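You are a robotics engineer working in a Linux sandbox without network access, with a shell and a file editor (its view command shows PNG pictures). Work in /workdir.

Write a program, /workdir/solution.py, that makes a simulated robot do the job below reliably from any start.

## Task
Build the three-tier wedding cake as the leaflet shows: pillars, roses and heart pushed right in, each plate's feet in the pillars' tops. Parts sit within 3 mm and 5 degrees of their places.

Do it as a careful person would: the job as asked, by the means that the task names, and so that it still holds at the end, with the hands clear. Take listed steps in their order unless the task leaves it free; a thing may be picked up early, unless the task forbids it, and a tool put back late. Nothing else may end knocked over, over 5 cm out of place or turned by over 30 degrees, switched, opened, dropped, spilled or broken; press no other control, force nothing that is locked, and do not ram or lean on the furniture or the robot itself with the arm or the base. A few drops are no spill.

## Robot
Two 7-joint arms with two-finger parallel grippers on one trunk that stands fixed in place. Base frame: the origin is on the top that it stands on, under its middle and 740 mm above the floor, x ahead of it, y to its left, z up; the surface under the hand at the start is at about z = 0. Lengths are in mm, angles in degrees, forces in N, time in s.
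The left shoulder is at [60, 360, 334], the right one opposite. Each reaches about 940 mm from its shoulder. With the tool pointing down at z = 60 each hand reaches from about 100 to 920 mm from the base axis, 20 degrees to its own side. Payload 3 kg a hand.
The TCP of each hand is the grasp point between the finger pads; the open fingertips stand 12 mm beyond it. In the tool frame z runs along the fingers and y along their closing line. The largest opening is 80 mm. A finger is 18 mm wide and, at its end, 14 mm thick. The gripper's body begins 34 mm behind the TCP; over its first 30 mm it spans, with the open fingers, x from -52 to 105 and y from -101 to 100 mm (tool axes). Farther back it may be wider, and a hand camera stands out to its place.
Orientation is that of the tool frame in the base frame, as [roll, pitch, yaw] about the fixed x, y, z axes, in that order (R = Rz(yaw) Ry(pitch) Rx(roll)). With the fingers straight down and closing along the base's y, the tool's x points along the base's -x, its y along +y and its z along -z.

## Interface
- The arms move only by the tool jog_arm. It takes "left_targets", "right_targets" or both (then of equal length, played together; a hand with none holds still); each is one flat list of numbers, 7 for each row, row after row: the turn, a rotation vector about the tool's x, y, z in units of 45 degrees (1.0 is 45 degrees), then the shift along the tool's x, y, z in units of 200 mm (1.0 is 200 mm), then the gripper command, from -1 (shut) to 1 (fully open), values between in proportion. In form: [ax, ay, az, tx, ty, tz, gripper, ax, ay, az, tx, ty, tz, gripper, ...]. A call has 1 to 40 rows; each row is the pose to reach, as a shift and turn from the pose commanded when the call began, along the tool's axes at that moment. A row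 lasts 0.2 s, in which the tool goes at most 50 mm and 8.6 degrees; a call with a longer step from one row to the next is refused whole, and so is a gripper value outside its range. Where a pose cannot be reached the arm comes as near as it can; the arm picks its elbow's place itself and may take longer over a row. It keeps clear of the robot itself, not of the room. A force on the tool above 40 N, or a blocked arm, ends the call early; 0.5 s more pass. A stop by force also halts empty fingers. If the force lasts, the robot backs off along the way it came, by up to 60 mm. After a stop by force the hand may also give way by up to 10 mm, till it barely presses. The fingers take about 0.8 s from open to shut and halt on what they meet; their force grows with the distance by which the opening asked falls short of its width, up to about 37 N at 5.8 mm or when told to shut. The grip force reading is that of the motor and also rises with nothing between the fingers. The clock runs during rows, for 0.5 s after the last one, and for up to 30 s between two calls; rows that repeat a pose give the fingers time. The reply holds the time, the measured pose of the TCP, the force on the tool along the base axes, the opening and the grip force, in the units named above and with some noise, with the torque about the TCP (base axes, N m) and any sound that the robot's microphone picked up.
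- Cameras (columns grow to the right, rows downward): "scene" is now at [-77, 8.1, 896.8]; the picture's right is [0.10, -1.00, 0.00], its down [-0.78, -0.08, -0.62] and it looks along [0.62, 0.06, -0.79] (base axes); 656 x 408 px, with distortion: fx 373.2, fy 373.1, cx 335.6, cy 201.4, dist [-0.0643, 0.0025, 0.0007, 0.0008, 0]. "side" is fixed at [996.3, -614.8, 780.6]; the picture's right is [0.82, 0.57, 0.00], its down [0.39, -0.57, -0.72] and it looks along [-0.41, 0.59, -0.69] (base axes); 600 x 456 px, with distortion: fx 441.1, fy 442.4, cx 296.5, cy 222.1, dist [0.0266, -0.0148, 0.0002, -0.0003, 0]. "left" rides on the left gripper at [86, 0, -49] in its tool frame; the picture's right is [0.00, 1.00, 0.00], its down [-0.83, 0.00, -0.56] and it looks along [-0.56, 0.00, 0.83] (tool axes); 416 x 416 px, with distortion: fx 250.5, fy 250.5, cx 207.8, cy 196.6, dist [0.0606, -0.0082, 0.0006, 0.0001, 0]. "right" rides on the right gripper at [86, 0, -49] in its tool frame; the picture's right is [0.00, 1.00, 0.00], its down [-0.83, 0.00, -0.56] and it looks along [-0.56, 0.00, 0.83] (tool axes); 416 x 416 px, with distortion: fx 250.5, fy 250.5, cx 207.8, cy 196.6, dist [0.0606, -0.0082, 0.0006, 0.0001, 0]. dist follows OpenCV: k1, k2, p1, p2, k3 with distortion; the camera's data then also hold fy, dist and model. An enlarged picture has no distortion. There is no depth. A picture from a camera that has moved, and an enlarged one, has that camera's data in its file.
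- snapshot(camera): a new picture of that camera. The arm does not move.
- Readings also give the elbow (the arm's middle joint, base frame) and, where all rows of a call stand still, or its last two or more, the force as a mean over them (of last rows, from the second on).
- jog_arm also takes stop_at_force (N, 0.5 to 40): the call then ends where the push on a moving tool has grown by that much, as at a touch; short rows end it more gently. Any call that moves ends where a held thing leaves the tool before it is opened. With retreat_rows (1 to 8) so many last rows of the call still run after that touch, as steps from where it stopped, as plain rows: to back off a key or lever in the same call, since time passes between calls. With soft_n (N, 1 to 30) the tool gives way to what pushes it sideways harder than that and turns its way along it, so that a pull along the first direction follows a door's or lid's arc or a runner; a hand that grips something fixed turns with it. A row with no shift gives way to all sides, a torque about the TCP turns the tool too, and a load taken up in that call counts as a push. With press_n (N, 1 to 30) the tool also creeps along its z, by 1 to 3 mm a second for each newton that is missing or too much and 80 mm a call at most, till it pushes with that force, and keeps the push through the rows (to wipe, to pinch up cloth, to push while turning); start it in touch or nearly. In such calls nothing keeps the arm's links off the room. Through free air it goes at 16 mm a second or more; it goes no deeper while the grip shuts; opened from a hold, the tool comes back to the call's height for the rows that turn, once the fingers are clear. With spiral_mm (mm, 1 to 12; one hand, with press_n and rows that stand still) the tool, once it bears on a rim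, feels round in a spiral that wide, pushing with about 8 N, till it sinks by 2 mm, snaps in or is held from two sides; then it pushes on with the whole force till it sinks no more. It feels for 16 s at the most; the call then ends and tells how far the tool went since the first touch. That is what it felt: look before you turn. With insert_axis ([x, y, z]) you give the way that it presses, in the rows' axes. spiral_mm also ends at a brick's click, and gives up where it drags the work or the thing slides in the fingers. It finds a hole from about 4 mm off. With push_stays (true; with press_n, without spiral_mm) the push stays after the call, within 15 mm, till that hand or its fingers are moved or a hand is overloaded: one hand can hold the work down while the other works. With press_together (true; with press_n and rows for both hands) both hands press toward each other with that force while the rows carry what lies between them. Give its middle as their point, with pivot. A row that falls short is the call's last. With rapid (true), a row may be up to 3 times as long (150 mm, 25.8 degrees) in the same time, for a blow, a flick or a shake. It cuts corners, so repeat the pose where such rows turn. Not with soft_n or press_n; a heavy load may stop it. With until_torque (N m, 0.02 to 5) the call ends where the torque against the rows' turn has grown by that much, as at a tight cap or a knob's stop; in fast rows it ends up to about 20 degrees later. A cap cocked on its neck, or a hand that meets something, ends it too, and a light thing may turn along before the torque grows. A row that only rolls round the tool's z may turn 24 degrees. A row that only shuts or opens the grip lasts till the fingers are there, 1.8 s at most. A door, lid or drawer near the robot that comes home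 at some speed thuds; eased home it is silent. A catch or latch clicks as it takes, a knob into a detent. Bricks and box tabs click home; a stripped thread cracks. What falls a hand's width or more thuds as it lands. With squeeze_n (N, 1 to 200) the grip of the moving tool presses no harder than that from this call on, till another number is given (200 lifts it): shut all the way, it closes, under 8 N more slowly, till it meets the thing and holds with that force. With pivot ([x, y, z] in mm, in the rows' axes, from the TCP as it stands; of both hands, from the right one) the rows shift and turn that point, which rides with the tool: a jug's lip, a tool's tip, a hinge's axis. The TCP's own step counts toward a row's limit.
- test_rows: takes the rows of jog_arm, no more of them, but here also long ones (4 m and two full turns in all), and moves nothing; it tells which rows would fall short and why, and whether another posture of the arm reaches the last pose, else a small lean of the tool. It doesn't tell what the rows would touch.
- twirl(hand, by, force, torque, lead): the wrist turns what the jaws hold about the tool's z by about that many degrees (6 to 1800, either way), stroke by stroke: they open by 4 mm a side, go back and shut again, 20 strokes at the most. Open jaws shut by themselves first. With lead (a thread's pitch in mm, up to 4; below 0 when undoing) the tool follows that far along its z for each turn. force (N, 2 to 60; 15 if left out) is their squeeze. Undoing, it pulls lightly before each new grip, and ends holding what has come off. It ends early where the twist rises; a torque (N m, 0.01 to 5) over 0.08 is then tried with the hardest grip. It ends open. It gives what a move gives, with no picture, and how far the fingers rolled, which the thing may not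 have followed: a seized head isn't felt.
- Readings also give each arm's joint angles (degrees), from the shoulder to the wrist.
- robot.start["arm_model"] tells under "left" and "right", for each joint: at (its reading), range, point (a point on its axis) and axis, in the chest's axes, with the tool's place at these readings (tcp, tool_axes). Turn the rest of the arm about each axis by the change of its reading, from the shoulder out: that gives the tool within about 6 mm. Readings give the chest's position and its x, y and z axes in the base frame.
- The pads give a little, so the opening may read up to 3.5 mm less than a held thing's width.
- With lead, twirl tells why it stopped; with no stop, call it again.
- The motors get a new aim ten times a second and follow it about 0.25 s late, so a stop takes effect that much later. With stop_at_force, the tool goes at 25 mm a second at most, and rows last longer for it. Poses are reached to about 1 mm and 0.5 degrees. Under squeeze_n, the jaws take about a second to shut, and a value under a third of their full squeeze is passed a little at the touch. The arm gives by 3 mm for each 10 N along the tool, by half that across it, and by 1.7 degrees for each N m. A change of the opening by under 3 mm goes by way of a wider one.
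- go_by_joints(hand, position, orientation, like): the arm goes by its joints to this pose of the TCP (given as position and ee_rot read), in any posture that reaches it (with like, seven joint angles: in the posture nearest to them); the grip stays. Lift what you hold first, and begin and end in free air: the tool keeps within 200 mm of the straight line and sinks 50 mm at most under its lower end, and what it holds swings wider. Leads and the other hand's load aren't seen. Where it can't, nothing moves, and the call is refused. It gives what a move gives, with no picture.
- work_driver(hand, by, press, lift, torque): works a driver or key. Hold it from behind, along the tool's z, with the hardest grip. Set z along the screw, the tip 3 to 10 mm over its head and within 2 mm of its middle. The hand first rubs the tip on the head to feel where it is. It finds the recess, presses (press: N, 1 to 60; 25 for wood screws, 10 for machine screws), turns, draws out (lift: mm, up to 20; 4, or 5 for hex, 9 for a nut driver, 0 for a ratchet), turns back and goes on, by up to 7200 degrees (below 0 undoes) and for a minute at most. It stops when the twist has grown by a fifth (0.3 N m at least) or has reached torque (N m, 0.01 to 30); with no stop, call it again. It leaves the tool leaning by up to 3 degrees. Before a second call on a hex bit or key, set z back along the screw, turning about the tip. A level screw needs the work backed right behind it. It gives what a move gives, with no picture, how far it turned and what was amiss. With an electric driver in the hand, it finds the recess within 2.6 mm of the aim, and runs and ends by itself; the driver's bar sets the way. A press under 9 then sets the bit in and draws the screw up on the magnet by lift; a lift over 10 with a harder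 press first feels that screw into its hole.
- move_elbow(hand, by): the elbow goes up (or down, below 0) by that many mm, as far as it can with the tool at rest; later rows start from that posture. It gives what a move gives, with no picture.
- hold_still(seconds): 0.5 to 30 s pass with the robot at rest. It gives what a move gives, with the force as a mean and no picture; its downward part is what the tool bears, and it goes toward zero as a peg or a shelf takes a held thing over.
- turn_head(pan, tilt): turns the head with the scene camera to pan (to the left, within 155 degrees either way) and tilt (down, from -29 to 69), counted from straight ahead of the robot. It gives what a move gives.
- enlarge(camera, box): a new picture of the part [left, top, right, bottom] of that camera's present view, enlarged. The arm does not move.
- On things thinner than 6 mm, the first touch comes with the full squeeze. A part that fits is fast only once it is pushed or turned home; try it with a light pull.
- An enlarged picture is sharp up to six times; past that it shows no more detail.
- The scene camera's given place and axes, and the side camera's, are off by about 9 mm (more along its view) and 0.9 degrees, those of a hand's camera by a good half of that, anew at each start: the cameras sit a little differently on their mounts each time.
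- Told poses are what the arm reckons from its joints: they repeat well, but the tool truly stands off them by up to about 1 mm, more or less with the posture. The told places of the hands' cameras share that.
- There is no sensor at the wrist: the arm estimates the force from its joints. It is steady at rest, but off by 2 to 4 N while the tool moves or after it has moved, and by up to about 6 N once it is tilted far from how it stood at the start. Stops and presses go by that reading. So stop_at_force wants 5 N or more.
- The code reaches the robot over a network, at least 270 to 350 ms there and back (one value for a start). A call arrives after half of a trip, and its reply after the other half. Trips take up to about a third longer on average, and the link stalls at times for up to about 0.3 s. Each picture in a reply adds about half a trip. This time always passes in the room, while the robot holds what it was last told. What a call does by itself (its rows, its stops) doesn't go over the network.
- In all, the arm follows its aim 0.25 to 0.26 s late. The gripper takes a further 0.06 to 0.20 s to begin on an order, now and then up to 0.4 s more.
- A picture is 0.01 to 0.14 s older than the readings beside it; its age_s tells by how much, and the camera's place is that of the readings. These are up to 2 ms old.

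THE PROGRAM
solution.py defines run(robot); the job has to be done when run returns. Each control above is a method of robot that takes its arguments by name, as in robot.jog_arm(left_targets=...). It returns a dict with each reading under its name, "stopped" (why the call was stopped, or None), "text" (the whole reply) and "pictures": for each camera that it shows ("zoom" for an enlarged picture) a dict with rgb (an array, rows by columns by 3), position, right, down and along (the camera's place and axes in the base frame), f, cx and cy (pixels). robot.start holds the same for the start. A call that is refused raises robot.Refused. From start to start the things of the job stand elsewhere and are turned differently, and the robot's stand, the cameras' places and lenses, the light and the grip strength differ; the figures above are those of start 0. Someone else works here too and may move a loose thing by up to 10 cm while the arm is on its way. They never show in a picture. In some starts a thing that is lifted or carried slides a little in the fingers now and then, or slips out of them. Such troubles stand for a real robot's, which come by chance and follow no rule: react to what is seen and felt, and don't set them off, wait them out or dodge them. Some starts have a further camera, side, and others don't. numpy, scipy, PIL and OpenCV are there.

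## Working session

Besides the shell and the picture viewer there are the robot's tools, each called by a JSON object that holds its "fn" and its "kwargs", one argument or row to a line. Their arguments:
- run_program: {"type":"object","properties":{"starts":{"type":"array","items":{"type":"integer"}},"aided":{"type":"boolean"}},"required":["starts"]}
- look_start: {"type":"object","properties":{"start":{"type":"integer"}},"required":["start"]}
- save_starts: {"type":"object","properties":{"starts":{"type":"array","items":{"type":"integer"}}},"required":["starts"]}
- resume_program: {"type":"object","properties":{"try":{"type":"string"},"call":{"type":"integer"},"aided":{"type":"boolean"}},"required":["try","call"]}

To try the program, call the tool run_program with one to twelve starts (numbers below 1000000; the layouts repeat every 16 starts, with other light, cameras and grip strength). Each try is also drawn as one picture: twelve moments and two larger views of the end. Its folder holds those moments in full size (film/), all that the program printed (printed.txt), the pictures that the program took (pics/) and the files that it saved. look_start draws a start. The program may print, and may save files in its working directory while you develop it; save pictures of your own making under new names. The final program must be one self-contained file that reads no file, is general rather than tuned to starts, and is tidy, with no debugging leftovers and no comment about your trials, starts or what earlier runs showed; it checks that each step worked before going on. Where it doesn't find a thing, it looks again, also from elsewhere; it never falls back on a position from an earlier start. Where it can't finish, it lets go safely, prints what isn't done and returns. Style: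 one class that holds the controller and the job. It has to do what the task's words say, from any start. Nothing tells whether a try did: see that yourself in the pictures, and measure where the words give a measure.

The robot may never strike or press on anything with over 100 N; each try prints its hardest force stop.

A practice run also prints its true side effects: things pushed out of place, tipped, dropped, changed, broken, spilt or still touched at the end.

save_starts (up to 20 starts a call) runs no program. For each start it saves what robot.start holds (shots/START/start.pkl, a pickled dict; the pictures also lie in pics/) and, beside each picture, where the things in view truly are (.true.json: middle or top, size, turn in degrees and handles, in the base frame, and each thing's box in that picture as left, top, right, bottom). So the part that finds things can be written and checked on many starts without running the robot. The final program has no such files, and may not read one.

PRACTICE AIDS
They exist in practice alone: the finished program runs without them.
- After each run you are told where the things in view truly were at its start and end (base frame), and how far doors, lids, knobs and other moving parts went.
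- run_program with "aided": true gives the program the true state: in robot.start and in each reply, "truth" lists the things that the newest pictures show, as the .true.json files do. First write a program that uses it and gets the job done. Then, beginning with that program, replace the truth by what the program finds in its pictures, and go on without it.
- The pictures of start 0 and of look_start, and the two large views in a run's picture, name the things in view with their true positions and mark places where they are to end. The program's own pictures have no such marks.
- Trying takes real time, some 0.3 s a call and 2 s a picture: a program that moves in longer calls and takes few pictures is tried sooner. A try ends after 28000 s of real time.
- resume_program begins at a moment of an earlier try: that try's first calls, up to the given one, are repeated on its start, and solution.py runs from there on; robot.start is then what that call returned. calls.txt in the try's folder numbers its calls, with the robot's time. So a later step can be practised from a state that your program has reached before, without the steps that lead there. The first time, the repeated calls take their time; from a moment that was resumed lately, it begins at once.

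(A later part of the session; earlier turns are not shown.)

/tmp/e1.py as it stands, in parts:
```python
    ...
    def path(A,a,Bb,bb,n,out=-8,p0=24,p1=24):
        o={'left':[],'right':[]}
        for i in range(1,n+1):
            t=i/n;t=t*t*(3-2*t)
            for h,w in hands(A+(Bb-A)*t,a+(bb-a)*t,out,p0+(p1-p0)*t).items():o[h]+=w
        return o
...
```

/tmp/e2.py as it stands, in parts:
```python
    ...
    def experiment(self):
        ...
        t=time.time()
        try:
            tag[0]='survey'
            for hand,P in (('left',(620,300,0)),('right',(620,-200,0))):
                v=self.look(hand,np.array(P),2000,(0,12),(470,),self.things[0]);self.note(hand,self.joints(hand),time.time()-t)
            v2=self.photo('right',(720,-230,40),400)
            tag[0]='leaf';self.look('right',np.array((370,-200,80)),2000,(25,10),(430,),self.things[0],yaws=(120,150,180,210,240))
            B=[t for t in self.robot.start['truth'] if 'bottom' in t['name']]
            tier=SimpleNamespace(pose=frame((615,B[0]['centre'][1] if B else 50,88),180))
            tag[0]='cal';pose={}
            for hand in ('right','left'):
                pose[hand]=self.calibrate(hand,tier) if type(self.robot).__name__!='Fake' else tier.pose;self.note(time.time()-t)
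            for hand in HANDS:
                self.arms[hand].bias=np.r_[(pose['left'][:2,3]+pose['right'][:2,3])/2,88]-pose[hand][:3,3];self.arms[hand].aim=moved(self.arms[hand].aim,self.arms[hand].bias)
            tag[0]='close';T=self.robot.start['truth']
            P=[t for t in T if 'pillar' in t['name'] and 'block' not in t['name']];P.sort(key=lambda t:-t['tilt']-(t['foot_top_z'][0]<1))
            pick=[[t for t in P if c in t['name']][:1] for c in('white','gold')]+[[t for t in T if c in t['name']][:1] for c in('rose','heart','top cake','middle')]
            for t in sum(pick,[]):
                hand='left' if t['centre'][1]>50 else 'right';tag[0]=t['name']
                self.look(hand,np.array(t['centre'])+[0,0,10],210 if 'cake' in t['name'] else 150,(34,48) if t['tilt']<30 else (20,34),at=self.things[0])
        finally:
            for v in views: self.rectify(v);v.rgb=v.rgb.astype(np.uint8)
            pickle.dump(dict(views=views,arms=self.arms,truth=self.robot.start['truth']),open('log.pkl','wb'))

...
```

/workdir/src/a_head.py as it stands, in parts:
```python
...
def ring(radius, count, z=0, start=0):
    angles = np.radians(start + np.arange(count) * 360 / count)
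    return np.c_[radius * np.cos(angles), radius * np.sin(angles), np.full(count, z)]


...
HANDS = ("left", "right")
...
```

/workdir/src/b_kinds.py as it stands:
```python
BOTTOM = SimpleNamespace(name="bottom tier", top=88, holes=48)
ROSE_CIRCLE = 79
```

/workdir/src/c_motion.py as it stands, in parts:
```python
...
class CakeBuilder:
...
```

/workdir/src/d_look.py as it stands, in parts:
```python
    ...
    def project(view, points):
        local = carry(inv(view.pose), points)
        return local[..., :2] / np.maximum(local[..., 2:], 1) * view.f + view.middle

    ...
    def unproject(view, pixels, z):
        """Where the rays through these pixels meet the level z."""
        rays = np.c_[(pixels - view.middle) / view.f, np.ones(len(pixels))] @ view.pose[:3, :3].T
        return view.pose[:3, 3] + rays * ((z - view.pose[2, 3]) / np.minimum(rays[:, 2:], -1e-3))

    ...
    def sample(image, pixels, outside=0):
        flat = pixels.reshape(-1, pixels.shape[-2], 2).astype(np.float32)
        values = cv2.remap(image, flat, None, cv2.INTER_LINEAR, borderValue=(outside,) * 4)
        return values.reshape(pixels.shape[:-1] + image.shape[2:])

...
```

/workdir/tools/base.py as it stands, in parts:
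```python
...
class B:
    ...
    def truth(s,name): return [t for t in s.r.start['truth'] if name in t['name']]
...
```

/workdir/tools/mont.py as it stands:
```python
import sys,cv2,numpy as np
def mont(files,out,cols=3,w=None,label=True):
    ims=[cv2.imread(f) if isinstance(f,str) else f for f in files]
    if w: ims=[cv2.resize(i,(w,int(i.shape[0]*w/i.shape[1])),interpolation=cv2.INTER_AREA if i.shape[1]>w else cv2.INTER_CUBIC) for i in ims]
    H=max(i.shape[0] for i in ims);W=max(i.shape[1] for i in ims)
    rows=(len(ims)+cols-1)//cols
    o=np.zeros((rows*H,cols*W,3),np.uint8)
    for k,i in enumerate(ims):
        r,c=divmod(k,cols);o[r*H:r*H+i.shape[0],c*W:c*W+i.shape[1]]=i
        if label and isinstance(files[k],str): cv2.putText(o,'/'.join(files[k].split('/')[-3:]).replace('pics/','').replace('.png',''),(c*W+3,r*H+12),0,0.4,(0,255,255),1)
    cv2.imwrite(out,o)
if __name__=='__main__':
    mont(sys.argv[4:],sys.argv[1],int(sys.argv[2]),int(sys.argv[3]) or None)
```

{"fn": "run_program", "kwargs": {
  "starts": [0,14,8,20,31],
  "aided": true
}}

```text
start 0: the program crashed; ended at 12 s after 7 calls; force stops 0; side effects: none; picture: runs/012_start0/film.png
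truly, at the start (base frame, mm): middle cake tier middle [502.0, 390.0, 62.0], turned 110.0 degrees; top cake tier middle [517.0, -131.0, 57.0], turned 102.0 degrees; heart topper middle [696.0, 487.0, 60.0], turned 92.0 degrees; tall white pillar middle [733.0, -332.0, 13.0], turned -105.0 degrees; short gold pillar middle [807.0, -311.0, 37.0], turned -36.0 degrees; sugar rose middle [701.0, 295.0, 47.0], turned 92.0 degrees; tall white pillar middle [722.0, -202.0, 56.0], turned 82.0 degrees; short gold pillar middle [782.0, -211.0, 53.0], turned 82.0 degrees; sugar rose middle [699.0, 359.0, 47.0], turned 92.0 degrees; tall white pillar middle [731.0, -140.0, 56.0], turned 82.0 degrees; short gold pillar middle [790.0, -148.0, 53.0], turned 82.0 degrees; sugar rose middle [697.0, 423.0, 47.0], turned 92.0 degrees; narrow wooden riser middle [517.0, -131.0, 18.0], turned 102.0 degrees; wedding cake leaflet middle [293.0, -147.0, 133.0], turned 86.0 degrees; bottom cake tier middle [615.0, 100.0, 44.0], turned 90.0 degrees; pillar block middle [752.0, -207.0, 22.0], turned 82.0 degrees
truly, at the end (base frame, mm): middle cake tier middle [502.0, 390.0, 62.0], turned 110.0 degrees; top cake tier middle [517.0, -131.0, 57.0], turned 102.0 degrees; heart topper middle [696.0, 487.0, 60.0], turned 92.0 degrees; tall white pillar middle [733.0, -332.0, 13.0], turned -105.0 degrees; short gold pillar middle [807.0, -311.0, 37.0], turned -36.0 degrees; sugar rose middle [701.0, 295.0, 47.0], turned 92.0 degrees; tall white pillar middle [722.0, -202.0, 56.0], turned 82.0 degrees; short gold pillar middle [782.0, -211.0, 53.0], turned 82.0 degrees; sugar rose middle [699.0, 359.0, 47.0], turned 92.0 degrees; tall white pillar middle [731.0, -140.0, 56.0], turned 82.0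 degrees; short gold pillar middle [790.0, -148.0, 53.0], turned 82.0 degrees; sugar rose middle [697.0, 423.0, 47.0], turned 92.0 degrees; flower block middle [698.0, 391.0, 22.0], turned 92.0 degrees; wedding cake leaflet middle [293.0, -147.0, 133.0], turned 86.0 degrees; wide wooden riser middle [502.0, 390.0, 18.0], turned 110.0 degrees; bottom cake tier middle [615.0, 100.0, 44.0], turned 90.0 degrees
2 left [  2.1  30.4  -6.7  67.4  18.9 113.1  27.9] 4.82
5 right [ 10.2  47.5   4.1  37.9   5.9 128.   16.1] 9.76
Traceback (most recent call last):
  File "solution.py", line 607, in run
    CakeBuilder(robot).experiment()
    ~~~~~~~~~~~~~~~~~~~~~~~~~~~~~^^
  File "solution.py", line 593, in experiment
    pose[hand]=self.calibrate(hand,tier) if type(self.robot).__name__!='Fake' else tier.pose;self.note(time.time()-t)
               ~~~~~~~~~~~~~~^^^^^^^^^^^
  File "solution.py", line 549, in calibrate
    raise Setback("the bottom tier's holes were not seen often enough")
<run_path>.Setback: the bottom tier's holes were not seen often enough

start 14: the program crashed; ended at 14 s after 7 calls; force stops 0; side effects: none; picture: runs/012_start14/film.png
truly, at the start (base frame, mm): middle cake tier middle [551.0, 288.0, 62.0], turned 108.0 degrees; top cake tier middle [559.0, -233.0, 57.0], turned 93.0 degrees; heart topper middle [709.0, 430.0, 60.0], turned 99.0 degrees; tall white pillar middle [741.0, -316.0, 56.0], turned 123.0 degrees; short gold pillar middle [747.0, -372.0, 13.0], turned -25.0 degrees; sugar rose middle [739.0, 240.0, 47.0], turned 99.0 degrees; tall white pillar middle [705.0, -220.0, 56.0], turned 110.0 degrees; short gold pillar middle [761.0, -199.0, 53.0], turned 110.0 degrees; sugar rose middle [729.0, 304.0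, 47.0], turned 99.0 degrees; tall white pillar middle [580.0, -130.0, 13.0], turned -138.0 degrees; short gold pillar middle [677.0, -78.0, 18.0], turned -164.0 degrees; sugar rose middle [719.0, 367.0, 47.0], turned 99.0 degrees; wedding cake leaflet middle [331.0, -134.0, 133.0], turned 104.0 degrees; narrow wooden riser middle [559.0, -233.0, 18.0], turned 93.0 degrees; pillar block middle [733.0, -209.0, 22.0], turned 110.0 degrees
truly, at the end (base frame, mm): middle cake tier middle [551.0, 288.0, 62.0], turned 108.0 degrees; top cake tier middle [559.0, -233.0, 57.0], turned 93.0 degrees; heart topper middle [709.0, 430.0, 60.0], turned 99.0 degrees; tall white pillar middle [741.0, -316.0, 56.0], turned 123.0 degrees; short gold pillar middle [747.0, -372.0, 13.0], turned -25.0 degrees; sugar rose middle [739.0, 240.0, 47.0], turned 99.0 degrees; tall white pillar middle [705.0, -220.0, 56.0], turned 110.0 degrees; short gold pillar middle [761.0, -199.0, 53.0], turned 110.0 degrees; sugar rose middle [729.0, 304.0, 47.0], turned 99.0 degrees; tall white pillar middle [580.0, -130.0, 13.0], turned -138.0 degrees; short gold pillar middle [677.0, -78.0, 18.0], turned -164.0 degrees; sugar rose middle [719.0, 367.0, 47.0], turned 99.0 degrees; wedding cake leaflet middle [331.0, -134.0, 133.0], turned 104.0 degrees; flower block middle [724.0, 335.0, 22.0], turned 99.0 degrees; wide wooden riser middle [551.0, 288.0, 18.0], turned 108.0 degrees; bottom cake tier middle [615.0, 50.0, 44.0], turned 90.0 degrees
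4 left [ -0.5  24.3  23.9  79.5 -30.2 105.9 -37.2] 6.16
7 right [  8.3  47.1   8.7  38.9   3.3 127.3  17.1] 11.79
Traceback (most recent call last):
  File "solution.py", line 607, in run
    CakeBuilder(robot).experiment()
    ~~~~~~~~~~~~~~~~~~~~~~~~~~~~~^^
  File "solution.py", line 593, in experiment
    pose[hand]=self.calibrate(hand,tier) if type(self.robot).__name__!='Fake' else tier.pose;self.note(time.time()-t)
               ~~~~~~~~~~~~~~^^^^^^^^^^^
  File "solution.py", line 549, in calibrate
    raise Setback("the bottom tier's holes were not seen often enough")
<run_path>.Setback: the bottom tier's holes were not seen often enough

start 8: the program crashed; ended at 11 s after 7 calls; force stops 0; side effects: none; picture: runs/012_start8/film.png
truly, at the start (base frame, mm): middle cake tier middle [496.0, 347.0, 62.0], turned 116.0 degrees; top cake tier middle [513.0, -114.0, 57.0], turned 81.0 degrees; heart topper middle [731.0, 495.0, 60.0], turned 87.0 degrees; tall white pillar middle [671.0, -212.0, 56.0], turned 76.0 degrees; short gold pillar middle [736.0, -294.0, 37.0], turned 123.0 degrees; sugar rose middle [722.0, 303.0, 47.0], turned 87.0 degrees; tall white pillar middle [686.0, -151.0, 56.0], turned 76.0 degrees; short gold pillar middle [744.0, -166.0, 53.0], turned 76.0 degrees; sugar rose middle [725.0, 367.0, 47.0], turned 87.0 degrees; tall white pillar middle [702.0, -90.0, 56.0], turned 76.0 degrees; short gold pillar middle [734.0, 23.0, 13.0], turned 161.0 degrees; sugar rose middle [728.0, 431.0, 47.0], turned 87.0 degrees; narrow wooden riser middle [513.0, -114.0, 18.0], turned 81.0 degrees; pillar block middle [715.0, -158.0, 22.0], turned 76.0 degrees; wedding cake leaflet middle [288.0, -122.0, 133.0], turned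 89.0 degrees; bottom cake tier middle [615.0, 100.0, 44.0], turned 90.0 degrees
truly, at the end (base frame, mm): middle cake tier middle [496.0, 347.0, 62.0], turned 116.0 degrees; top cake tier middle [513.0, -114.0, 57.0], turned 81.0 degrees; heart topper middle [731.0, 495.0, 60.0], turned 87.0 degrees; tall white pillar middle [671.0, -212.0, 56.0], turned 76.0 degrees; short gold pillar middle [736.0, -294.0, 37.0], turned 123.0 degrees; sugar rose middle [722.0, 303.0, 47.0], turned 87.0 degrees; tall white pillar middle [686.0, -151.0, 56.0], turned 76.0 degrees; short gold pillar middle [744.0, -166.0, 53.0], turned 76.0 degrees; sugar rose middle [725.0, 367.0, 47.0], turned 87.0 degrees; tall white pillar middle [702.0, -90.0, 56.0], turned 76.0 degrees; short gold pillar middle [734.0, 23.0, 13.0], turned 161.0 degrees; sugar rose middle [728.0, 431.0, 47.0], turned 87.0 degrees; flower block middle [727.0, 399.0, 22.0], turned 87.0 degrees; wedding cake leaflet middle [288.0, -122.0, 133.0], turned 89.0 degrees; bottom cake tier middle [615.0, 100.0, 44.0], turned 90.0 degrees; narrow wooden riser middle [513.0, -114.0, 18.0], turned 81.0 degrees
2 left [  3.4  39.3   2.2  51.8   2.  122.9   6.2] 3.97
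5 right [  9.4  46.8   5.8  39.3   4.9 127.2  16.7] 7.86
Traceback (most recent call last):
  File "solution.py", line 607, in run
    CakeBuilder(robot).experiment()
    ~~~~~~~~~~~~~~~~~~~~~~~~~~~~~^^
  File "solution.py", line 593, in experiment
    pose[hand]=self.calibrate(hand,tier) if type(self.robot).__name__!='Fake' else tier.pose;self.note(time.time()-t)
               ~~~~~~~~~~~~~~^^^^^^^^^^^
  File "solution.py", line 549, in calibrate
    raise Setback("the bottom tier's holes were not seen often enough")
<run_path>.Setback: the bottom tier's holes were not seen often enough

start 20: the program crashed; ended at 14 s after 7 calls; force stops 0; side effects: none; picture: runs/012_start20/film.png
truly, at the start (base frame, mm): middle cake tier middle [519.0, 349.0, 62.0], turned 124.0 degrees; top cake tier middle [578.0, -197.0, 57.0], turned 90.0 degrees; heart topper middle [701.0, 541.0, 60.0], turned 98.0 degrees; tall white pillar middle [738.0, -289.0, 13.0], turned 91.0 degrees; short gold pillar middle [787.0, -323.0, 37.0], turned 114.0 degrees; sugar rose middle [727.0, 351.0, 47.0], turned 98.0 degrees; tall white pillar middle [727.0, -162.0, 56.0], turned 103.0 degrees; short gold pillar middle [785.0, -149.0, 53.0], turned 103.0 degrees; sugar rose middle [719.0, 414.0, 47.0], turned 98.0 degrees; tall white pillar middle [713.0, -101.0, 56.0], turned 103.0 degrees; short gold pillar middle [772.0, -88.0, 53.0], turned 103.0 degrees; sugar rose middle [710.0, 478.0, 47.0], turned 98.0 degrees; wedding cake leaflet middle [362.0, -259.0, 133.0], turned 91.0 degrees; narrow wooden riser middle [578.0, -197.0, 18.0], turned 90.0 degrees; pillar block middle [756.0, -156.0, 22.0], turned 103.0 degrees; wide wooden riser middle [519.0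, 349.0, 18.0], turned 124.0 degrees
truly, at the end (base frame, mm): middle cake tier middle [519.0, 349.0, 62.0], turned 124.0 degrees; top cake tier middle [578.0, -197.0, 57.0], turned 90.0 degrees; heart topper middle [701.0, 541.0, 60.0], turned 98.0 degrees; tall white pillar middle [738.0, -289.0, 13.0], turned 91.0 degrees; short gold pillar middle [787.0, -323.0, 37.0], turned 114.0 degrees; sugar rose middle [727.0, 351.0, 47.0], turned 98.0 degrees; tall white pillar middle [727.0, -162.0, 56.0], turned 103.0 degrees; short gold pillar middle [785.0, -149.0, 53.0], turned 103.0 degrees; sugar rose middle [719.0, 414.0, 47.0], turned 98.0 degrees; tall white pillar middle [713.0, -101.0, 56.0], turned 103.0 degrees; short gold pillar middle [772.0, -88.0, 53.0], turned 103.0 degrees; sugar rose middle [710.0, 478.0, 47.0], turned 98.0 degrees; wedding cake leaflet middle [362.0, -259.0, 133.0], turned 91.0 degrees; bottom cake tier middle [615.0, 100.0, 44.0], turned 90.0 degrees; wide wooden riser middle [519.0, 349.0, 18.0], turned 124.0 degrees; flower block middle [714.0, 446.0, 22.0], turned 98.0 degrees
5 left [ -0.6  24.6  24.1  79.1 -30.3 106.3 -37.2] 7.23
8 right [  8.7  46.5   7.3  39.8   4.3 126.9  16.9] 13.42
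Traceback (most recent call last):
  File "solution.py", line 607, in run
    CakeBuilder(robot).experiment()
    ~~~~~~~~~~~~~~~~~~~~~~~~~~~~~^^
  File "solution.py", line 593, in experiment
    pose[hand]=self.calibrate(hand,tier) if type(self.robot).__name__!='Fake' else tier.pose;self.note(time.time()-t)
               ~~~~~~~~~~~~~~^^^^^^^^^^^
  File "solution.py", line 549, in calibrate
    raise Setback("the bottom tier's holes were not seen often enough")
<run_path>.Setback: the bottom tier's holes were not seen often enough

start 31: the program crashed; ended at 11 s after 7 calls; force stops 0; side effects: none; picture: runs/012_start31/film.png
truly, at the start (base frame, mm): middle cake tier middle [591.0, 292.0, 62.0], turned 93.0 degrees; top cake tier middle [545.0, -185.0, 57.0], turned 76.0 degrees; heart topper middle [794.0, 409.0, 60.0], turned 93.0 degrees; tall white pillar middle [706.0, -306.0, 56.0], turned 106.0 degrees; short gold pillar middle [750.0, -407.0, 13.0], turned -6.0 degrees; sugar rose middle [803.0, 217.0, 47.0], turned 93.0 degrees; tall white pillar middle [689.0, -245.0, 56.0], turned 106.0 degrees; short gold pillar middle [747.0, -229.0, 53.0], turned 106.0 degrees; sugar rose middle [800.0, 281.0, 47.0], turned 93.0 degrees; tall white pillar middle [672.0, -185.0, 56.0], turned 106.0 degrees; short gold pillar middle [729.0, -168.0, 53.0], turned 106.0 degrees; sugar rose middle [797.0, 345.0, 47.0], turned 93.0 degrees; bottom cake tier middle [615.0, 50.0, 44.0], turned 90.0 degrees; narrow wooden riser middle [545.0, -185.0, 18.0], turned 76.0 degrees; wedding cake leaflet middle [312.0, -283.0, 133.0], turned 78.0 degrees; pillar block middle [718.0, -237.0, 22.0], turned 106.0 degrees
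truly, at the end (base frame, mm): middle cake tier middle [591.0, 292.0, 62.0], turned 93.0 degrees; top cake tier middle [545.0, -185.0, 57.0], turned 76.0 degrees; heart topper middle [794.0, 409.0, 60.0], turned 93.0 degrees; tall white pillar middle [706.0, -306.0, 56.0], turned 106.0 degrees; short gold pillar middle [750.0, -407.0, 13.0], turned -6.0 degrees; sugar rose middle [803.0, 217.0, 47.0], turned 93.0 degrees; tall white pillar middle [689.0, -245.0, 56.0], turned 106.0 degrees; short gold pillar middle [747.0, -229.0, 53.0], turned 106.0 degrees; sugar rose middle [800.0, 281.0, 47.0], turned 93.0 degrees; tall white pillar middle [672.0, -185.0, 56.0], turned 106.0 degrees; short gold pillar middle [729.0, -168.0, 53.0], turned 106.0 degrees; sugar rose middle [797.0, 345.0, 47.0], turned 93.0 degrees; wedding cake leaflet middle [312.0, -283.0, 133.0], turned 78.0 degrees; wide wooden riser middle [591.0, 292.0, 18.0], turned 93.0 degrees; flower block middle [798.0, 313.0, 22.0], turned 93.0 degrees; bottom cake tier middle [615.0, 50.0, 44.0], turned 90.0 degrees
2 left [  5.3  39.4  -1.2  51.7   3.5 123.1   5. ] 4.71
5 right [  8.5  47.1   8.   38.9   3.6 127.3  17.1] 10.15
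Traceback (most recent call last):
  File "solution.py", line 607, in run
    CakeBuilder(robot).experiment()
    ~~~~~~~~~~~~~~~~~~~~~~~~~~~~~^^
  File "solution.py", line 593, in experiment
    pose[hand]=self.calibrate(hand,tier) if type(self.robot).__name__!='Fake' else tier.pose;self.note(time.time()-t)
               ~~~~~~~~~~~~~~^^^^^^^^^^^
  File "solution.py", line 549, in calibrate
    raise Setback("the bottom tier's holes were not seen often enough")
<run_path>.Setback: the bottom tier's holes were not seen often enough
```

```bash
cd /workdir
sed -i "s/tier=SimpleNamespace(pose=frame((615,B\[0\]\['centre'\]\[1\] if B else 50,88),180))/tier=self.things[0];tier.pose=frame((615,B[0]['centre'][1] if B else 70,88),180)/" /tmp/e2.py
sed -i "s/        finally:/        except Setback as e: print('SETBACK',e)\n        finally:/" /tmp/e2.py
cat src/a_head.py src/b_kinds.py src/c_motion.py src/d_look.py /tmp/e2.py > solution.py
```

```text
(no output)
```

{"fn": "run_program", "kwargs": {
  "starts": [14],
  "aided": true
}}

```text
start 14: the program ran to its end; ended at 92 s after 43 calls; force stops 0; side effects: none; picture: runs/013_start14/film.png
truly, at the start (base frame, mm): middle cake tier middle [551.0, 288.0, 62.0], turned 108.0 degrees; top cake tier middle [559.0, -233.0, 57.0], turned 93.0 degrees; heart topper middle [709.0, 430.0, 60.0], turned 99.0 degrees; tall white pillar middle [741.0, -316.0, 56.0], turned 123.0 degrees; short gold pillar middle [747.0, -372.0, 13.0], turned -25.0 degrees; sugar rose middle [739.0, 240.0, 47.0], turned 99.0 degrees; tall white pillar middle [705.0, -220.0, 56.0], turned 110.0 degrees; short gold pillar middle [761.0, -199.0, 53.0], turned 110.0 degrees; sugar rose middle [729.0, 304.0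, 47.0], turned 99.0 degrees; tall white pillar middle [580.0, -130.0, 13.0], turned -138.0 degrees; short gold pillar middle [677.0, -78.0, 18.0], turned -164.0 degrees; sugar rose middle [719.0, 367.0, 47.0], turned 99.0 degrees; wedding cake leaflet middle [331.0, -134.0, 133.0], turned 104.0 degrees; narrow wooden riser middle [559.0, -233.0, 18.0], turned 93.0 degrees; pillar block middle [733.0, -209.0, 22.0], turned 110.0 degrees
truly, at the end (base frame, mm): middle cake tier middle [551.0, 288.0, 62.0], turned 108.0 degrees; top cake tier middle [559.0, -233.0, 57.0], turned 93.0 degrees; heart topper middle [709.0, 430.0, 60.0], turned 99.0 degrees; tall white pillar middle [741.0, -316.0, 56.0], turned 123.0 degrees; short gold pillar middle [747.0, -372.0, 13.0], turned -25.0 degrees; sugar rose middle [739.0, 240.0, 47.0], turned 99.0 degrees; tall white pillar middle [705.0, -220.0, 56.0], turned 110.0 degrees; short gold pillar middle [761.0, -199.0, 53.0], turned 110.0 degrees; sugar rose middle [729.0, 304.0, 47.0], turned 99.0 degrees; tall white pillar middle [580.0, -130.0, 13.0], turned -138.0 degrees; short gold pillar middle [677.0, -78.0, 18.0], turned -164.0 degrees; sugar rose middle [719.0, 367.0, 47.0], turned 99.0 degrees; wide wooden riser middle [551.0, 288.0, 18.0], turned 108.0 degrees; narrow wooden riser middle [559.0, -233.0, 18.0], turned 93.0 degrees; wedding cake leaflet middle [331.0, -134.0, 133.0], turned 104.0 degrees; flower block middle [724.0, 335.0, 22.0], turned 99.0 degrees
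4 left [ -0.5  24.3  23.9  79.5 -30.2 105.9 -37.2] 6.14
7 right [  8.1  46.7   8.8  39.8   3.6 126.9  17.3] 10.9
36 calibrated right [ -1.72  -2.45   9.53   0.31  -0.32   0.48  -0.09 613.88  48.96  86.86 179.95] 0.13 5 [5, 5, 6, 6, 6]
36 49.52
65 calibrated left [ -1.27   3.07  -6.57   0.04   0.49   0.01   0.04 614.71  50.29  87.55 180.11] 0.05 5 [6, 6, 6, 6, 6]
65 85.4
```

```bash
cd /workdir
cp /tmp/e2.py tools/e2.py; ls runs | tail -3; python3 tools/mont.py /tmp/m.png 5 320 $(ls runs/013_start14/pics/*zoom.png)
```

```text
012_start31
012_start8
013_start14
```

View /tmp/m.png

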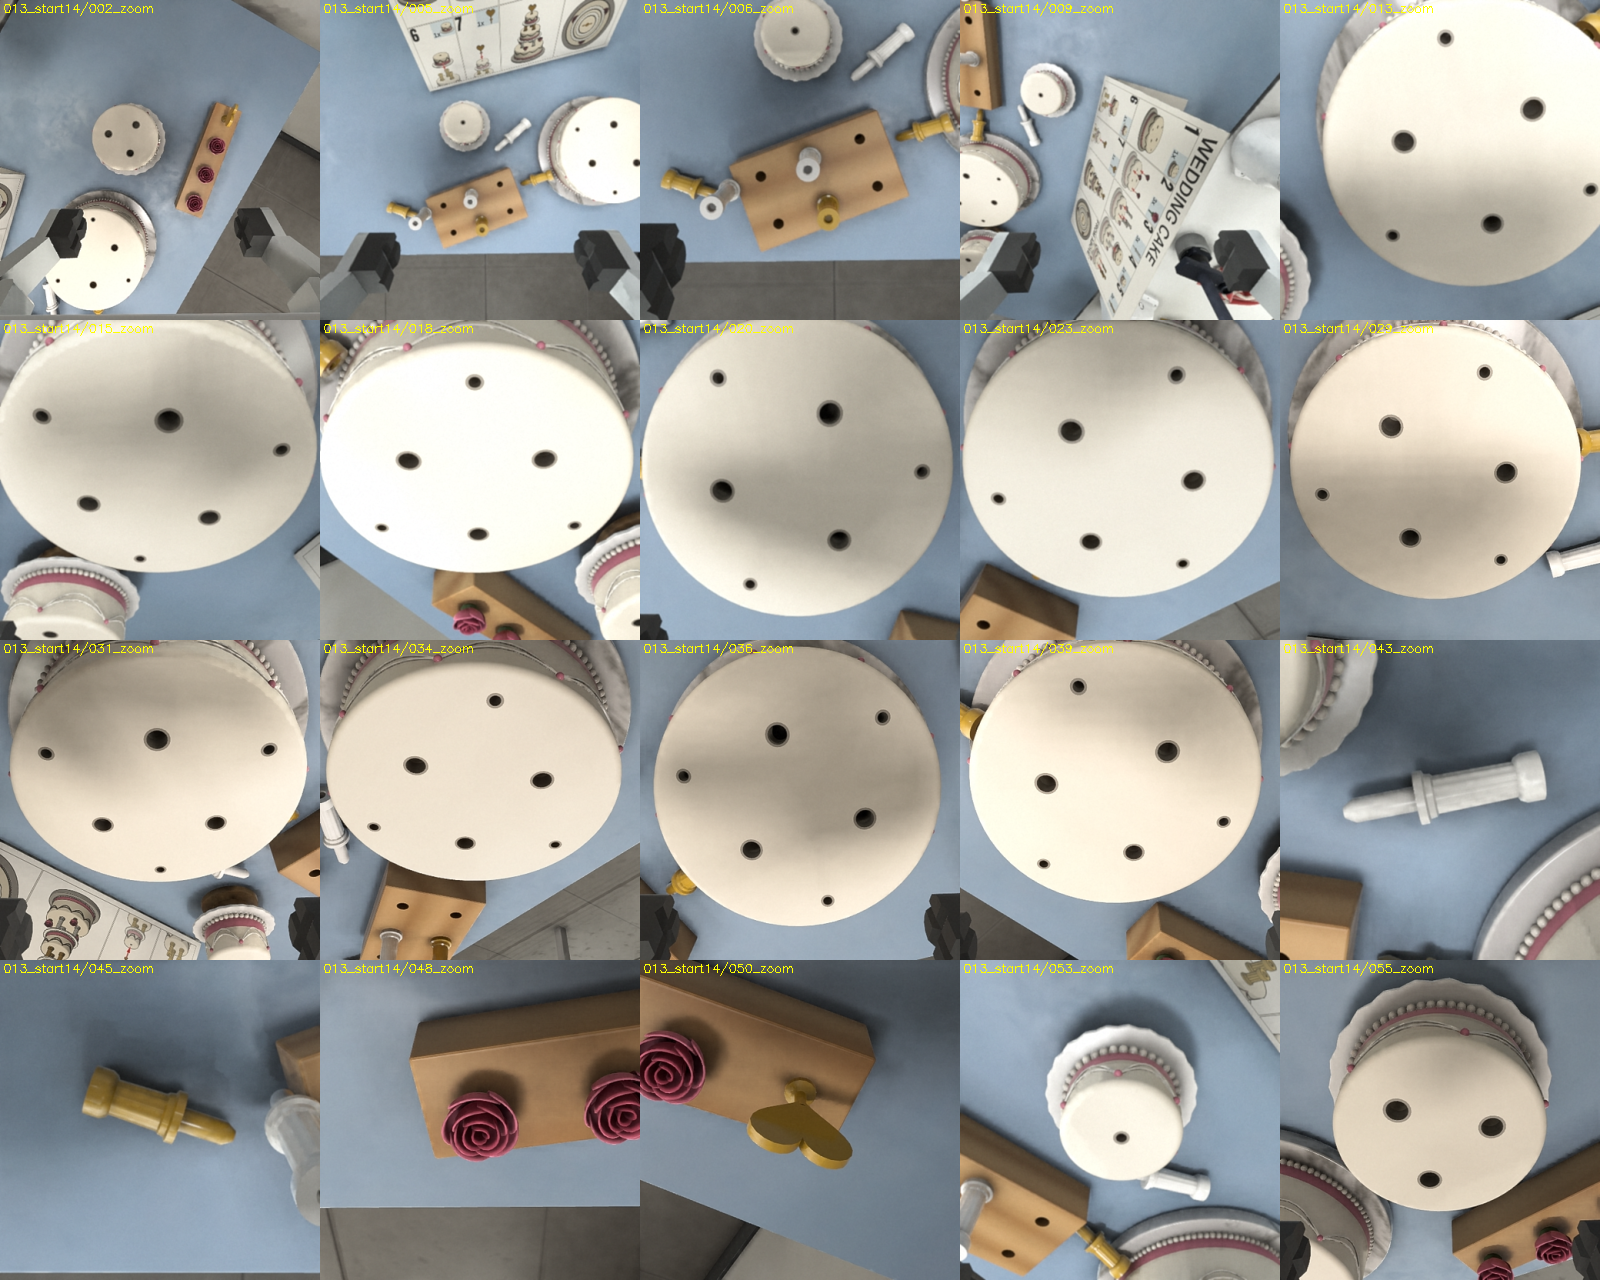

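{"fn": "run_program", "kwargs": {
  "starts": [0,24,20,26],
  "aided": true
}}

```text
start 0: the program ran to its end; ended at 82 s after 41 calls; force stops 0; side effects: none; picture: runs/014_start0/film.png
truly, at the start (base frame, mm): middle cake tier middle [502.0, 390.0, 62.0], turned 110.0 degrees; top cake tier middle [517.0, -131.0, 57.0], turned 102.0 degrees; heart topper middle [696.0, 487.0, 60.0], turned 92.0 degrees; tall white pillar middle [733.0, -332.0, 13.0], turned -105.0 degrees; short gold pillar middle [807.0, -311.0, 37.0], turned -36.0 degrees; sugar rose middle [701.0, 295.0, 47.0], turned 92.0 degrees; tall white pillar middle [722.0, -202.0, 56.0], turned 82.0 degrees; short gold pillar middle [782.0, -211.0, 53.0], turned 82.0 degrees; sugar rose middle [699.0, 359.0, 47.0], turned 92.0 degrees; tall white pillar middle [731.0, -140.0, 56.0], turned 82.0 degrees; short gold pillar middle [790.0, -148.0, 53.0], turned 82.0 degrees; sugar rose middle [697.0, 423.0, 47.0], turned 92.0 degrees; narrow wooden riser middle [517.0, -131.0, 18.0], turned 102.0 degrees; wedding cake leaflet middle [293.0, -147.0, 133.0], turned 86.0 degrees; bottom cake tier middle [615.0, 100.0, 44.0], turned 90.0 degrees; pillar block middle [752.0, -207.0, 22.0], turned 82.0 degrees
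truly, at the end (base frame, mm): middle cake tier middle [502.0, 390.0, 62.0], turned 110.0 degrees; top cake tier middle [517.0, -131.0, 57.0], turned 102.0 degrees; heart topper middle [696.0, 487.0, 60.0], turned 92.0 degrees; tall white pillar middle [733.0, -332.0, 13.0], turned -105.0 degrees; short gold pillar middle [807.0, -311.0, 37.0], turned -36.0 degrees; sugar rose middle [701.0, 295.0, 47.0], turned 92.0 degrees; tall white pillar middle [722.0, -202.0, 56.0], turned 82.0 degrees; short gold pillar middle [782.0, -211.0, 53.0], turned 82.0 degrees; sugar rose middle [699.0, 359.0, 47.0], turned 92.0 degrees; tall white pillar middle [731.0, -140.0, 56.0], turned 82.0 degrees; short gold pillar middle [790.0, -148.0, 53.0], turned 82.0 degrees; sugar rose middle [697.0, 423.0, 47.0], turned 92.0 degrees; wide wooden riser middle [502.0, 390.0, 18.0], turned 110.0 degrees; narrow wooden riser middle [517.0, -131.0, 18.0], turned 102.0 degrees; wedding cake leaflet middle [293.0, -147.0, 133.0], turned 86.0 degrees; pillar block middle [752.0, -207.0, 22.0], turned 82.0 degrees
2 left [  2.1  30.7  -6.7  66.9  18.9 113.5  27.9] 7.41
5 right [ 10.3  46.6   4.1  39.5   5.8 127.1  16.1] 16.1
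30 calibrated right [  2.7   -2.23   8.67   0.08  -0.09   0.61   0.04 615.77 100.23  88.5  179.8 ] 0.07 5 [6, 6, 6, 6, 6]
30 81.89
59 calibrated left [  0.92  -5.81  -3.36  -0.08  -0.63   0.1   -0.15 614.96  99.32  87.84 179.88] 0.07 5 [6, 6, 6, 6, 6]
59 152.23

start 24: the program ran to its end; ended at 91 s after 43 calls; force stops 0; side effects: none; picture: runs/014_start24/film.png
truly, at the start (base frame, mm): middle cake tier middle [496.0, 347.0, 62.0], turned 116.0 degrees; top cake tier middle [513.0, -114.0, 57.0], turned 81.0 degrees; heart topper middle [731.0, 495.0, 60.0], turned 87.0 degrees; tall white pillar middle [671.0, -212.0, 56.0], turned 76.0 degrees; short gold pillar middle [736.0, -294.0, 37.0], turned 122.0 degrees; sugar rose middle [722.0, 303.0, 47.0], turned 87.0 degrees; tall white pillar middle [686.0, -151.0, 56.0], turned 76.0 degrees; short gold pillar middle [744.0, -166.0, 53.0], turned 76.0 degrees; sugar rose middle [725.0, 367.0, 47.0], turned 87.0 degrees; tall white pillar middle [702.0, -90.0, 56.0], turned 76.0 degrees; short gold pillar middle [734.0, 23.0, 13.0], turned 161.0 degrees; sugar rose middle [728.0, 431.0, 47.0], turned 87.0 degrees; narrow wooden riser middle [513.0, -114.0, 18.0], turned 81.0 degrees; pillar block middle [715.0, -159.0, 22.0], turned 76.0 degrees; wedding cake leaflet middle [287.0, -122.0, 133.0], turned 89.0 degrees; bottom cake tier middle [615.0, 100.0, 44.0], turned 90.0 degrees
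truly, at the end (base frame, mm): middle cake tier middle [496.0, 347.0, 62.0], turned 116.0 degrees; top cake tier middle [513.0, -114.0, 57.0], turned 81.0 degrees; heart topper middle [731.0, 495.0, 60.0], turned 87.0 degrees; tall white pillar middle [671.0, -212.0, 56.0], turned 76.0 degrees; short gold pillar middle [736.0, -294.0, 37.0], turned 122.0 degrees; sugar rose middle [722.0, 303.0, 47.0], turned 87.0 degrees; tall white pillar middle [686.0, -151.0, 56.0], turned 76.0 degrees; short gold pillar middle [744.0, -166.0, 53.0], turned 76.0 degrees; sugar rose middle [725.0, 367.0, 47.0], turned 87.0 degrees; tall white pillar middle [702.0, -90.0, 56.0], turned 76.0 degrees; short gold pillar middle [734.0, 23.0, 13.0], turned 161.0 degrees; sugar rose middle [728.0, 431.0, 47.0], turned 87.0 degrees; narrow wooden riser middle [513.0, -114.0, 18.0], turned 81.0 degrees; wide wooden riser middle [496.0, 347.0, 18.0], turned 116.0 degrees; pillar block middle [715.0, -159.0, 22.0], turned 76.0 degrees; wedding cake leaflet middle [287.0, -122.0, 133.0], turned 89.0 degrees
4 left [ -1.9  24.8  25.7  79.2 -30.8 106.4 -36.9] 11.69
7 right [ 10.5  46.3   3.4  40.    6.3 126.8  16.2] 20.21
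37 calibrated right [  1.15   3.17  -3.61  -0.09  -0.32  -0.31   0.2  614.43 100.85  88.93 180.19] 0.07 5 [6, 6, 6, 6, 6]
37 97.48
65 calibrated left [ -1.2   -0.07   0.61  -0.06  -0.19  -0.15   0.06 615.15  99.73  87.72 180.05] 0.07 5 [6, 6, 6, 6, 6]
65 167.25

start 20: the program ran to its end; ended at 84 s after 42 calls; force stops 0; side effects: none; picture: runs/014_start20/film.png
truly, at the start (base frame, mm): middle cake tier middle [519.0, 349.0, 62.0], turned 124.0 degrees; top cake tier middle [578.0, -197.0, 57.0], turned 90.0 degrees; heart topper middle [701.0, 541.0, 60.0], turned 98.0 degrees; tall white pillar middle [738.0, -289.0, 13.0], turned 91.0 degrees; short gold pillar middle [787.0, -323.0, 37.0], turned 114.0 degrees; sugar rose middle [727.0, 351.0, 47.0], turned 98.0 degrees; tall white pillar middle [727.0, -162.0, 56.0], turned 103.0 degrees; short gold pillar middle [785.0, -149.0, 53.0], turned 103.0 degrees; sugar rose middle [719.0, 414.0, 47.0], turned 98.0 degrees; tall white pillar middle [713.0, -101.0, 56.0], turned 103.0 degrees; short gold pillar middle [772.0, -88.0, 53.0], turned 103.0 degrees; sugar rose middle [710.0, 478.0, 47.0], turned 98.0 degrees; wedding cake leaflet middle [362.0, -259.0, 133.0], turned 91.0 degrees; narrow wooden riser middle [578.0, -197.0, 18.0], turned 90.0 degrees; pillar block middle [756.0, -156.0, 22.0], turned 103.0 degrees; wide wooden riser middle [519.0, 349.0, 18.0], turned 124.0 degrees
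truly, at the end (base frame, mm): middle cake tier middle [519.0, 349.0, 62.0], turned 124.0 degrees; top cake tier middle [578.0, -197.0, 57.0], turned 90.0 degrees; heart topper middle [701.0, 541.0, 60.0], turned 98.0 degrees; tall white pillar middle [738.0, -289.0, 13.0], turned 91.0 degrees; short gold pillar middle [787.0, -323.0, 37.0], turned 114.0 degrees; sugar rose middle [727.0, 351.0, 47.0], turned 98.0 degrees; tall white pillar middle [727.0, -162.0, 56.0], turned 103.0 degrees; short gold pillar middle [785.0, -149.0, 53.0], turned 103.0 degrees; sugar rose middle [719.0, 414.0, 47.0], turned 98.0 degrees; tall white pillar middle [713.0, -101.0, 56.0], turned 103.0 degrees; short gold pillar middle [772.0, -88.0, 53.0], turned 103.0 degrees; sugar rose middle [710.0, 478.0, 47.0], turned 98.0 degrees; narrow wooden riser middle [578.0, -197.0, 18.0], turned 90.0 degrees; wide wooden riser middle [519.0, 349.0, 18.0], turned 124.0 degrees; wedding cake leaflet middle [362.0, -259.0, 133.0], turned 91.0 degrees; pillar block middle [756.0, -156.0, 22.0], turned 103.0 degrees
5 left [ -0.6  24.6  24.1  79.1 -30.3 106.3 -37.2] 11.83
7 right [  9.   47.3   7.2  38.4   4.  127.6  17.1] 20.51
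36 calibrated right [ -0.89   0.53  -7.1    0.76   0.17   0.32   0.01 615.94 100.25  89.11 179.96] 0.08 5 [6, 6, 6, 6, 6]
36 91.96
64 calibrated left [  3.74   0.82  -5.13   0.27  -0.35   0.08   0.08 615.41 101.73  87.59 179.85] 0.17 5 [6, 6, 6, 6, 6]
64 162.26

start 26: the program ran to its end; ended at 91 s after 41 calls; force stops 0; side effects: none; picture: runs/014_start26/film.png
truly, at the start (base frame, mm): middle cake tier middle [537.0, 271.0, 62.0], turned 93.0 degrees; top cake tier middle [581.0, -233.0, 57.0], turned 95.0 degrees; heart topper middle [753.0, 419.0, 60.0], turned 81.0 degrees; tall white pillar middle [730.0, -295.0, 56.0], turned 95.0 degrees; short gold pillar middle [789.0, -290.0, 53.0], turned 95.0 degrees; sugar rose middle [724.0, 230.0, 47.0], turned 81.0 degrees; tall white pillar middle [724.0, -233.0, 56.0], turned 95.0 degrees; short gold pillar middle [784.0, -227.0, 53.0], turned 95.0 degrees; sugar rose middle [734.0, 293.0, 47.0], turned 81.0 degrees; tall white pillar middle [667.0, -140.0, 13.0], turned -73.0 degrees; short gold pillar middle [731.0, -118.0, 37.0], turned 156.0 degrees; sugar rose middle [743.0, 356.0, 47.0], turned 81.0 degrees; narrow wooden riser middle [581.0, -233.0, 18.0], turned 95.0 degrees; wedding cake leaflet middle [354.0, -341.0, 133.0], turned 100.0 degrees; pillar block middle [754.0, -230.0, 22.0], turned 95.0 degrees; bottom cake tier middle [615.0, 50.0, 44.0], turned 90.0 degrees
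truly, at the end (base frame, mm): middle cake tier middle [537.0, 271.0, 62.0], turned 93.0 degrees; top cake tier middle [581.0, -233.0, 57.0], turned 95.0 degrees; heart topper middle [753.0, 419.0, 60.0], turned 81.0 degrees; tall white pillar middle [730.0, -295.0, 56.0], turned 95.0 degrees; short gold pillar middle [789.0, -290.0, 53.0], turned 95.0 degrees; sugar rose middle [724.0, 230.0, 47.0], turned 81.0 degrees; tall white pillar middle [724.0, -233.0, 56.0], turned 95.0 degrees; short gold pillar middle [784.0, -227.0, 53.0], turned 95.0 degrees; sugar rose middle [734.0, 293.0, 47.0], turned 81.0 degrees; tall white pillar middle [667.0, -140.0, 13.0], turned -73.0 degrees; short gold pillar middle [731.0, -118.0, 37.0], turned 156.0 degrees; sugar rose middle [743.0, 356.0, 47.0], turned 81.0 degrees; narrow wooden riser middle [581.0, -233.0, 18.0], turned 95.0 degrees; wedding cake leaflet middle [354.0, -341.0, 133.0], turned 100.0 degrees; pillar block middle [754.0, -230.0, 22.0], turned 95.0 degrees; flower block middle [739.0, 325.0, 22.0], turned 81.0 degrees
2 left [  4.4  39.2   0.1  51.9   3.4 123.    5.6] 6.96
5 right [  9.5  47.1   5.6  38.7   5.1 127.4  16.6] 14.48
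35 calibrated right [ -3.42  -2.1   -3.09   0.47   0.34  -0.07   0.11 615.01  50.95  88.88 179.92] 0.05 5 [6, 6, 6, 6, 6]
35 90.74
63 calibrated left [ -1.22  -0.7    7.18   0.4   -0.1    0.51   0.24 615.32  49.97  87.68 179.92] 0.06 5 [6, 6, 6, 6, 6]
63 160.29
```

```bash
cd /workdir; cat > tools/off.py <<'E'
"""offline access to logged views"""
import sys,pickle,glob,numpy as np,cv2,time
from types import SimpleNamespace
sys.path.insert(0,'/workdir/tools')
from mont import mont
np.set_printoptions(suppress=True,linewidth=200,precision=2)
src=''.join(open(f).read() for f in sorted(glob.glob('/workdir/src/[a-y]_*.py')))
exec(src)
CakeBuilder.note=lambda s,*a:None
def load(run):
    L=pickle.load(open(f'/workdir/runs/{run}/log.pkl','rb'));n=int(run.split('start')[1])%16
    k=CakeBuilder(SimpleNamespace(start=pickle.load(open(f'/workdir/shots/{n}/start.pkl','rb'))))
    for h in HANDS:vars(k.arms[h]).update(vars(L['arms'][h]))
    for v in L['views']:v.rgb=v.rgb.astype(np.float32);v.maps={}
    import kin
    return k,L['views'],kin.truth(n)
RUNS=['013_start14','014_start0','014_start24','014_start20','014_start26']
E
cat > /tmp/col.py <<'E'
from off import *
ims=[]
for run in RUNS:
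    k,V,T=load(run)
    for h in HANDS:
        c=np.concatenate([k.sample(v.rgb,k.project(v,np.r_[ring(25,24,88),ring(65,24,88,7)]+[615,k.unproject(v,np.array([[208,208.]]),88)[0,1],0])) for v in V if v.hand==h and v.tag=='cal'])
        ok=c.max(1)<245;ref=np.median(np.log(c[ok])-np.log(c[ok][:,1:2]),0)
        im=np.zeros((300,300,3),np.uint8)
        for v in V:
            if v.hand==h and v.tag!='cal':
                g=cv2.GaussianBlur(v.rgb,(0,0),1)[::2,::2].reshape(-1,3);g=g[g.max(1)>45];l=np.log(g+4)-ref
                x=((l[:,0]-l[:,1])*150+80).astype(int).clip(0,299);y=(-(l[:,2]-l[:,1])*150+80).astype(int).clip(0,299);im[y,x]=(g/g.max(1,keepdims=True)*255)[:,::-1]
        for t in np.arange(-0.4,1.6,0.2):im[::5,int(t*150+80)]=255 if abs(t)<.01 else 90;im[int(t*150+80),::5]=255 if abs(t)<.01 else 90
        ims.append(im);print(run,h,ref,ok.mean(),np.percentile(c[:,1],[10,50,90]))
mont(ims,'/tmp/m.png',5)
E
PYTHONPATH=tools python3 /tmp/col.py
```

```text
Traceback (most recent call last):
  File "/tmp/col.py", line 1, in <module>
    from off import *
  File "/workdir/tools/off.py", line 2, in <module>
    import sys,pickle,glob,numpy as np,cv2,time
ModuleNotFoundError: No module named 'cv2'
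```

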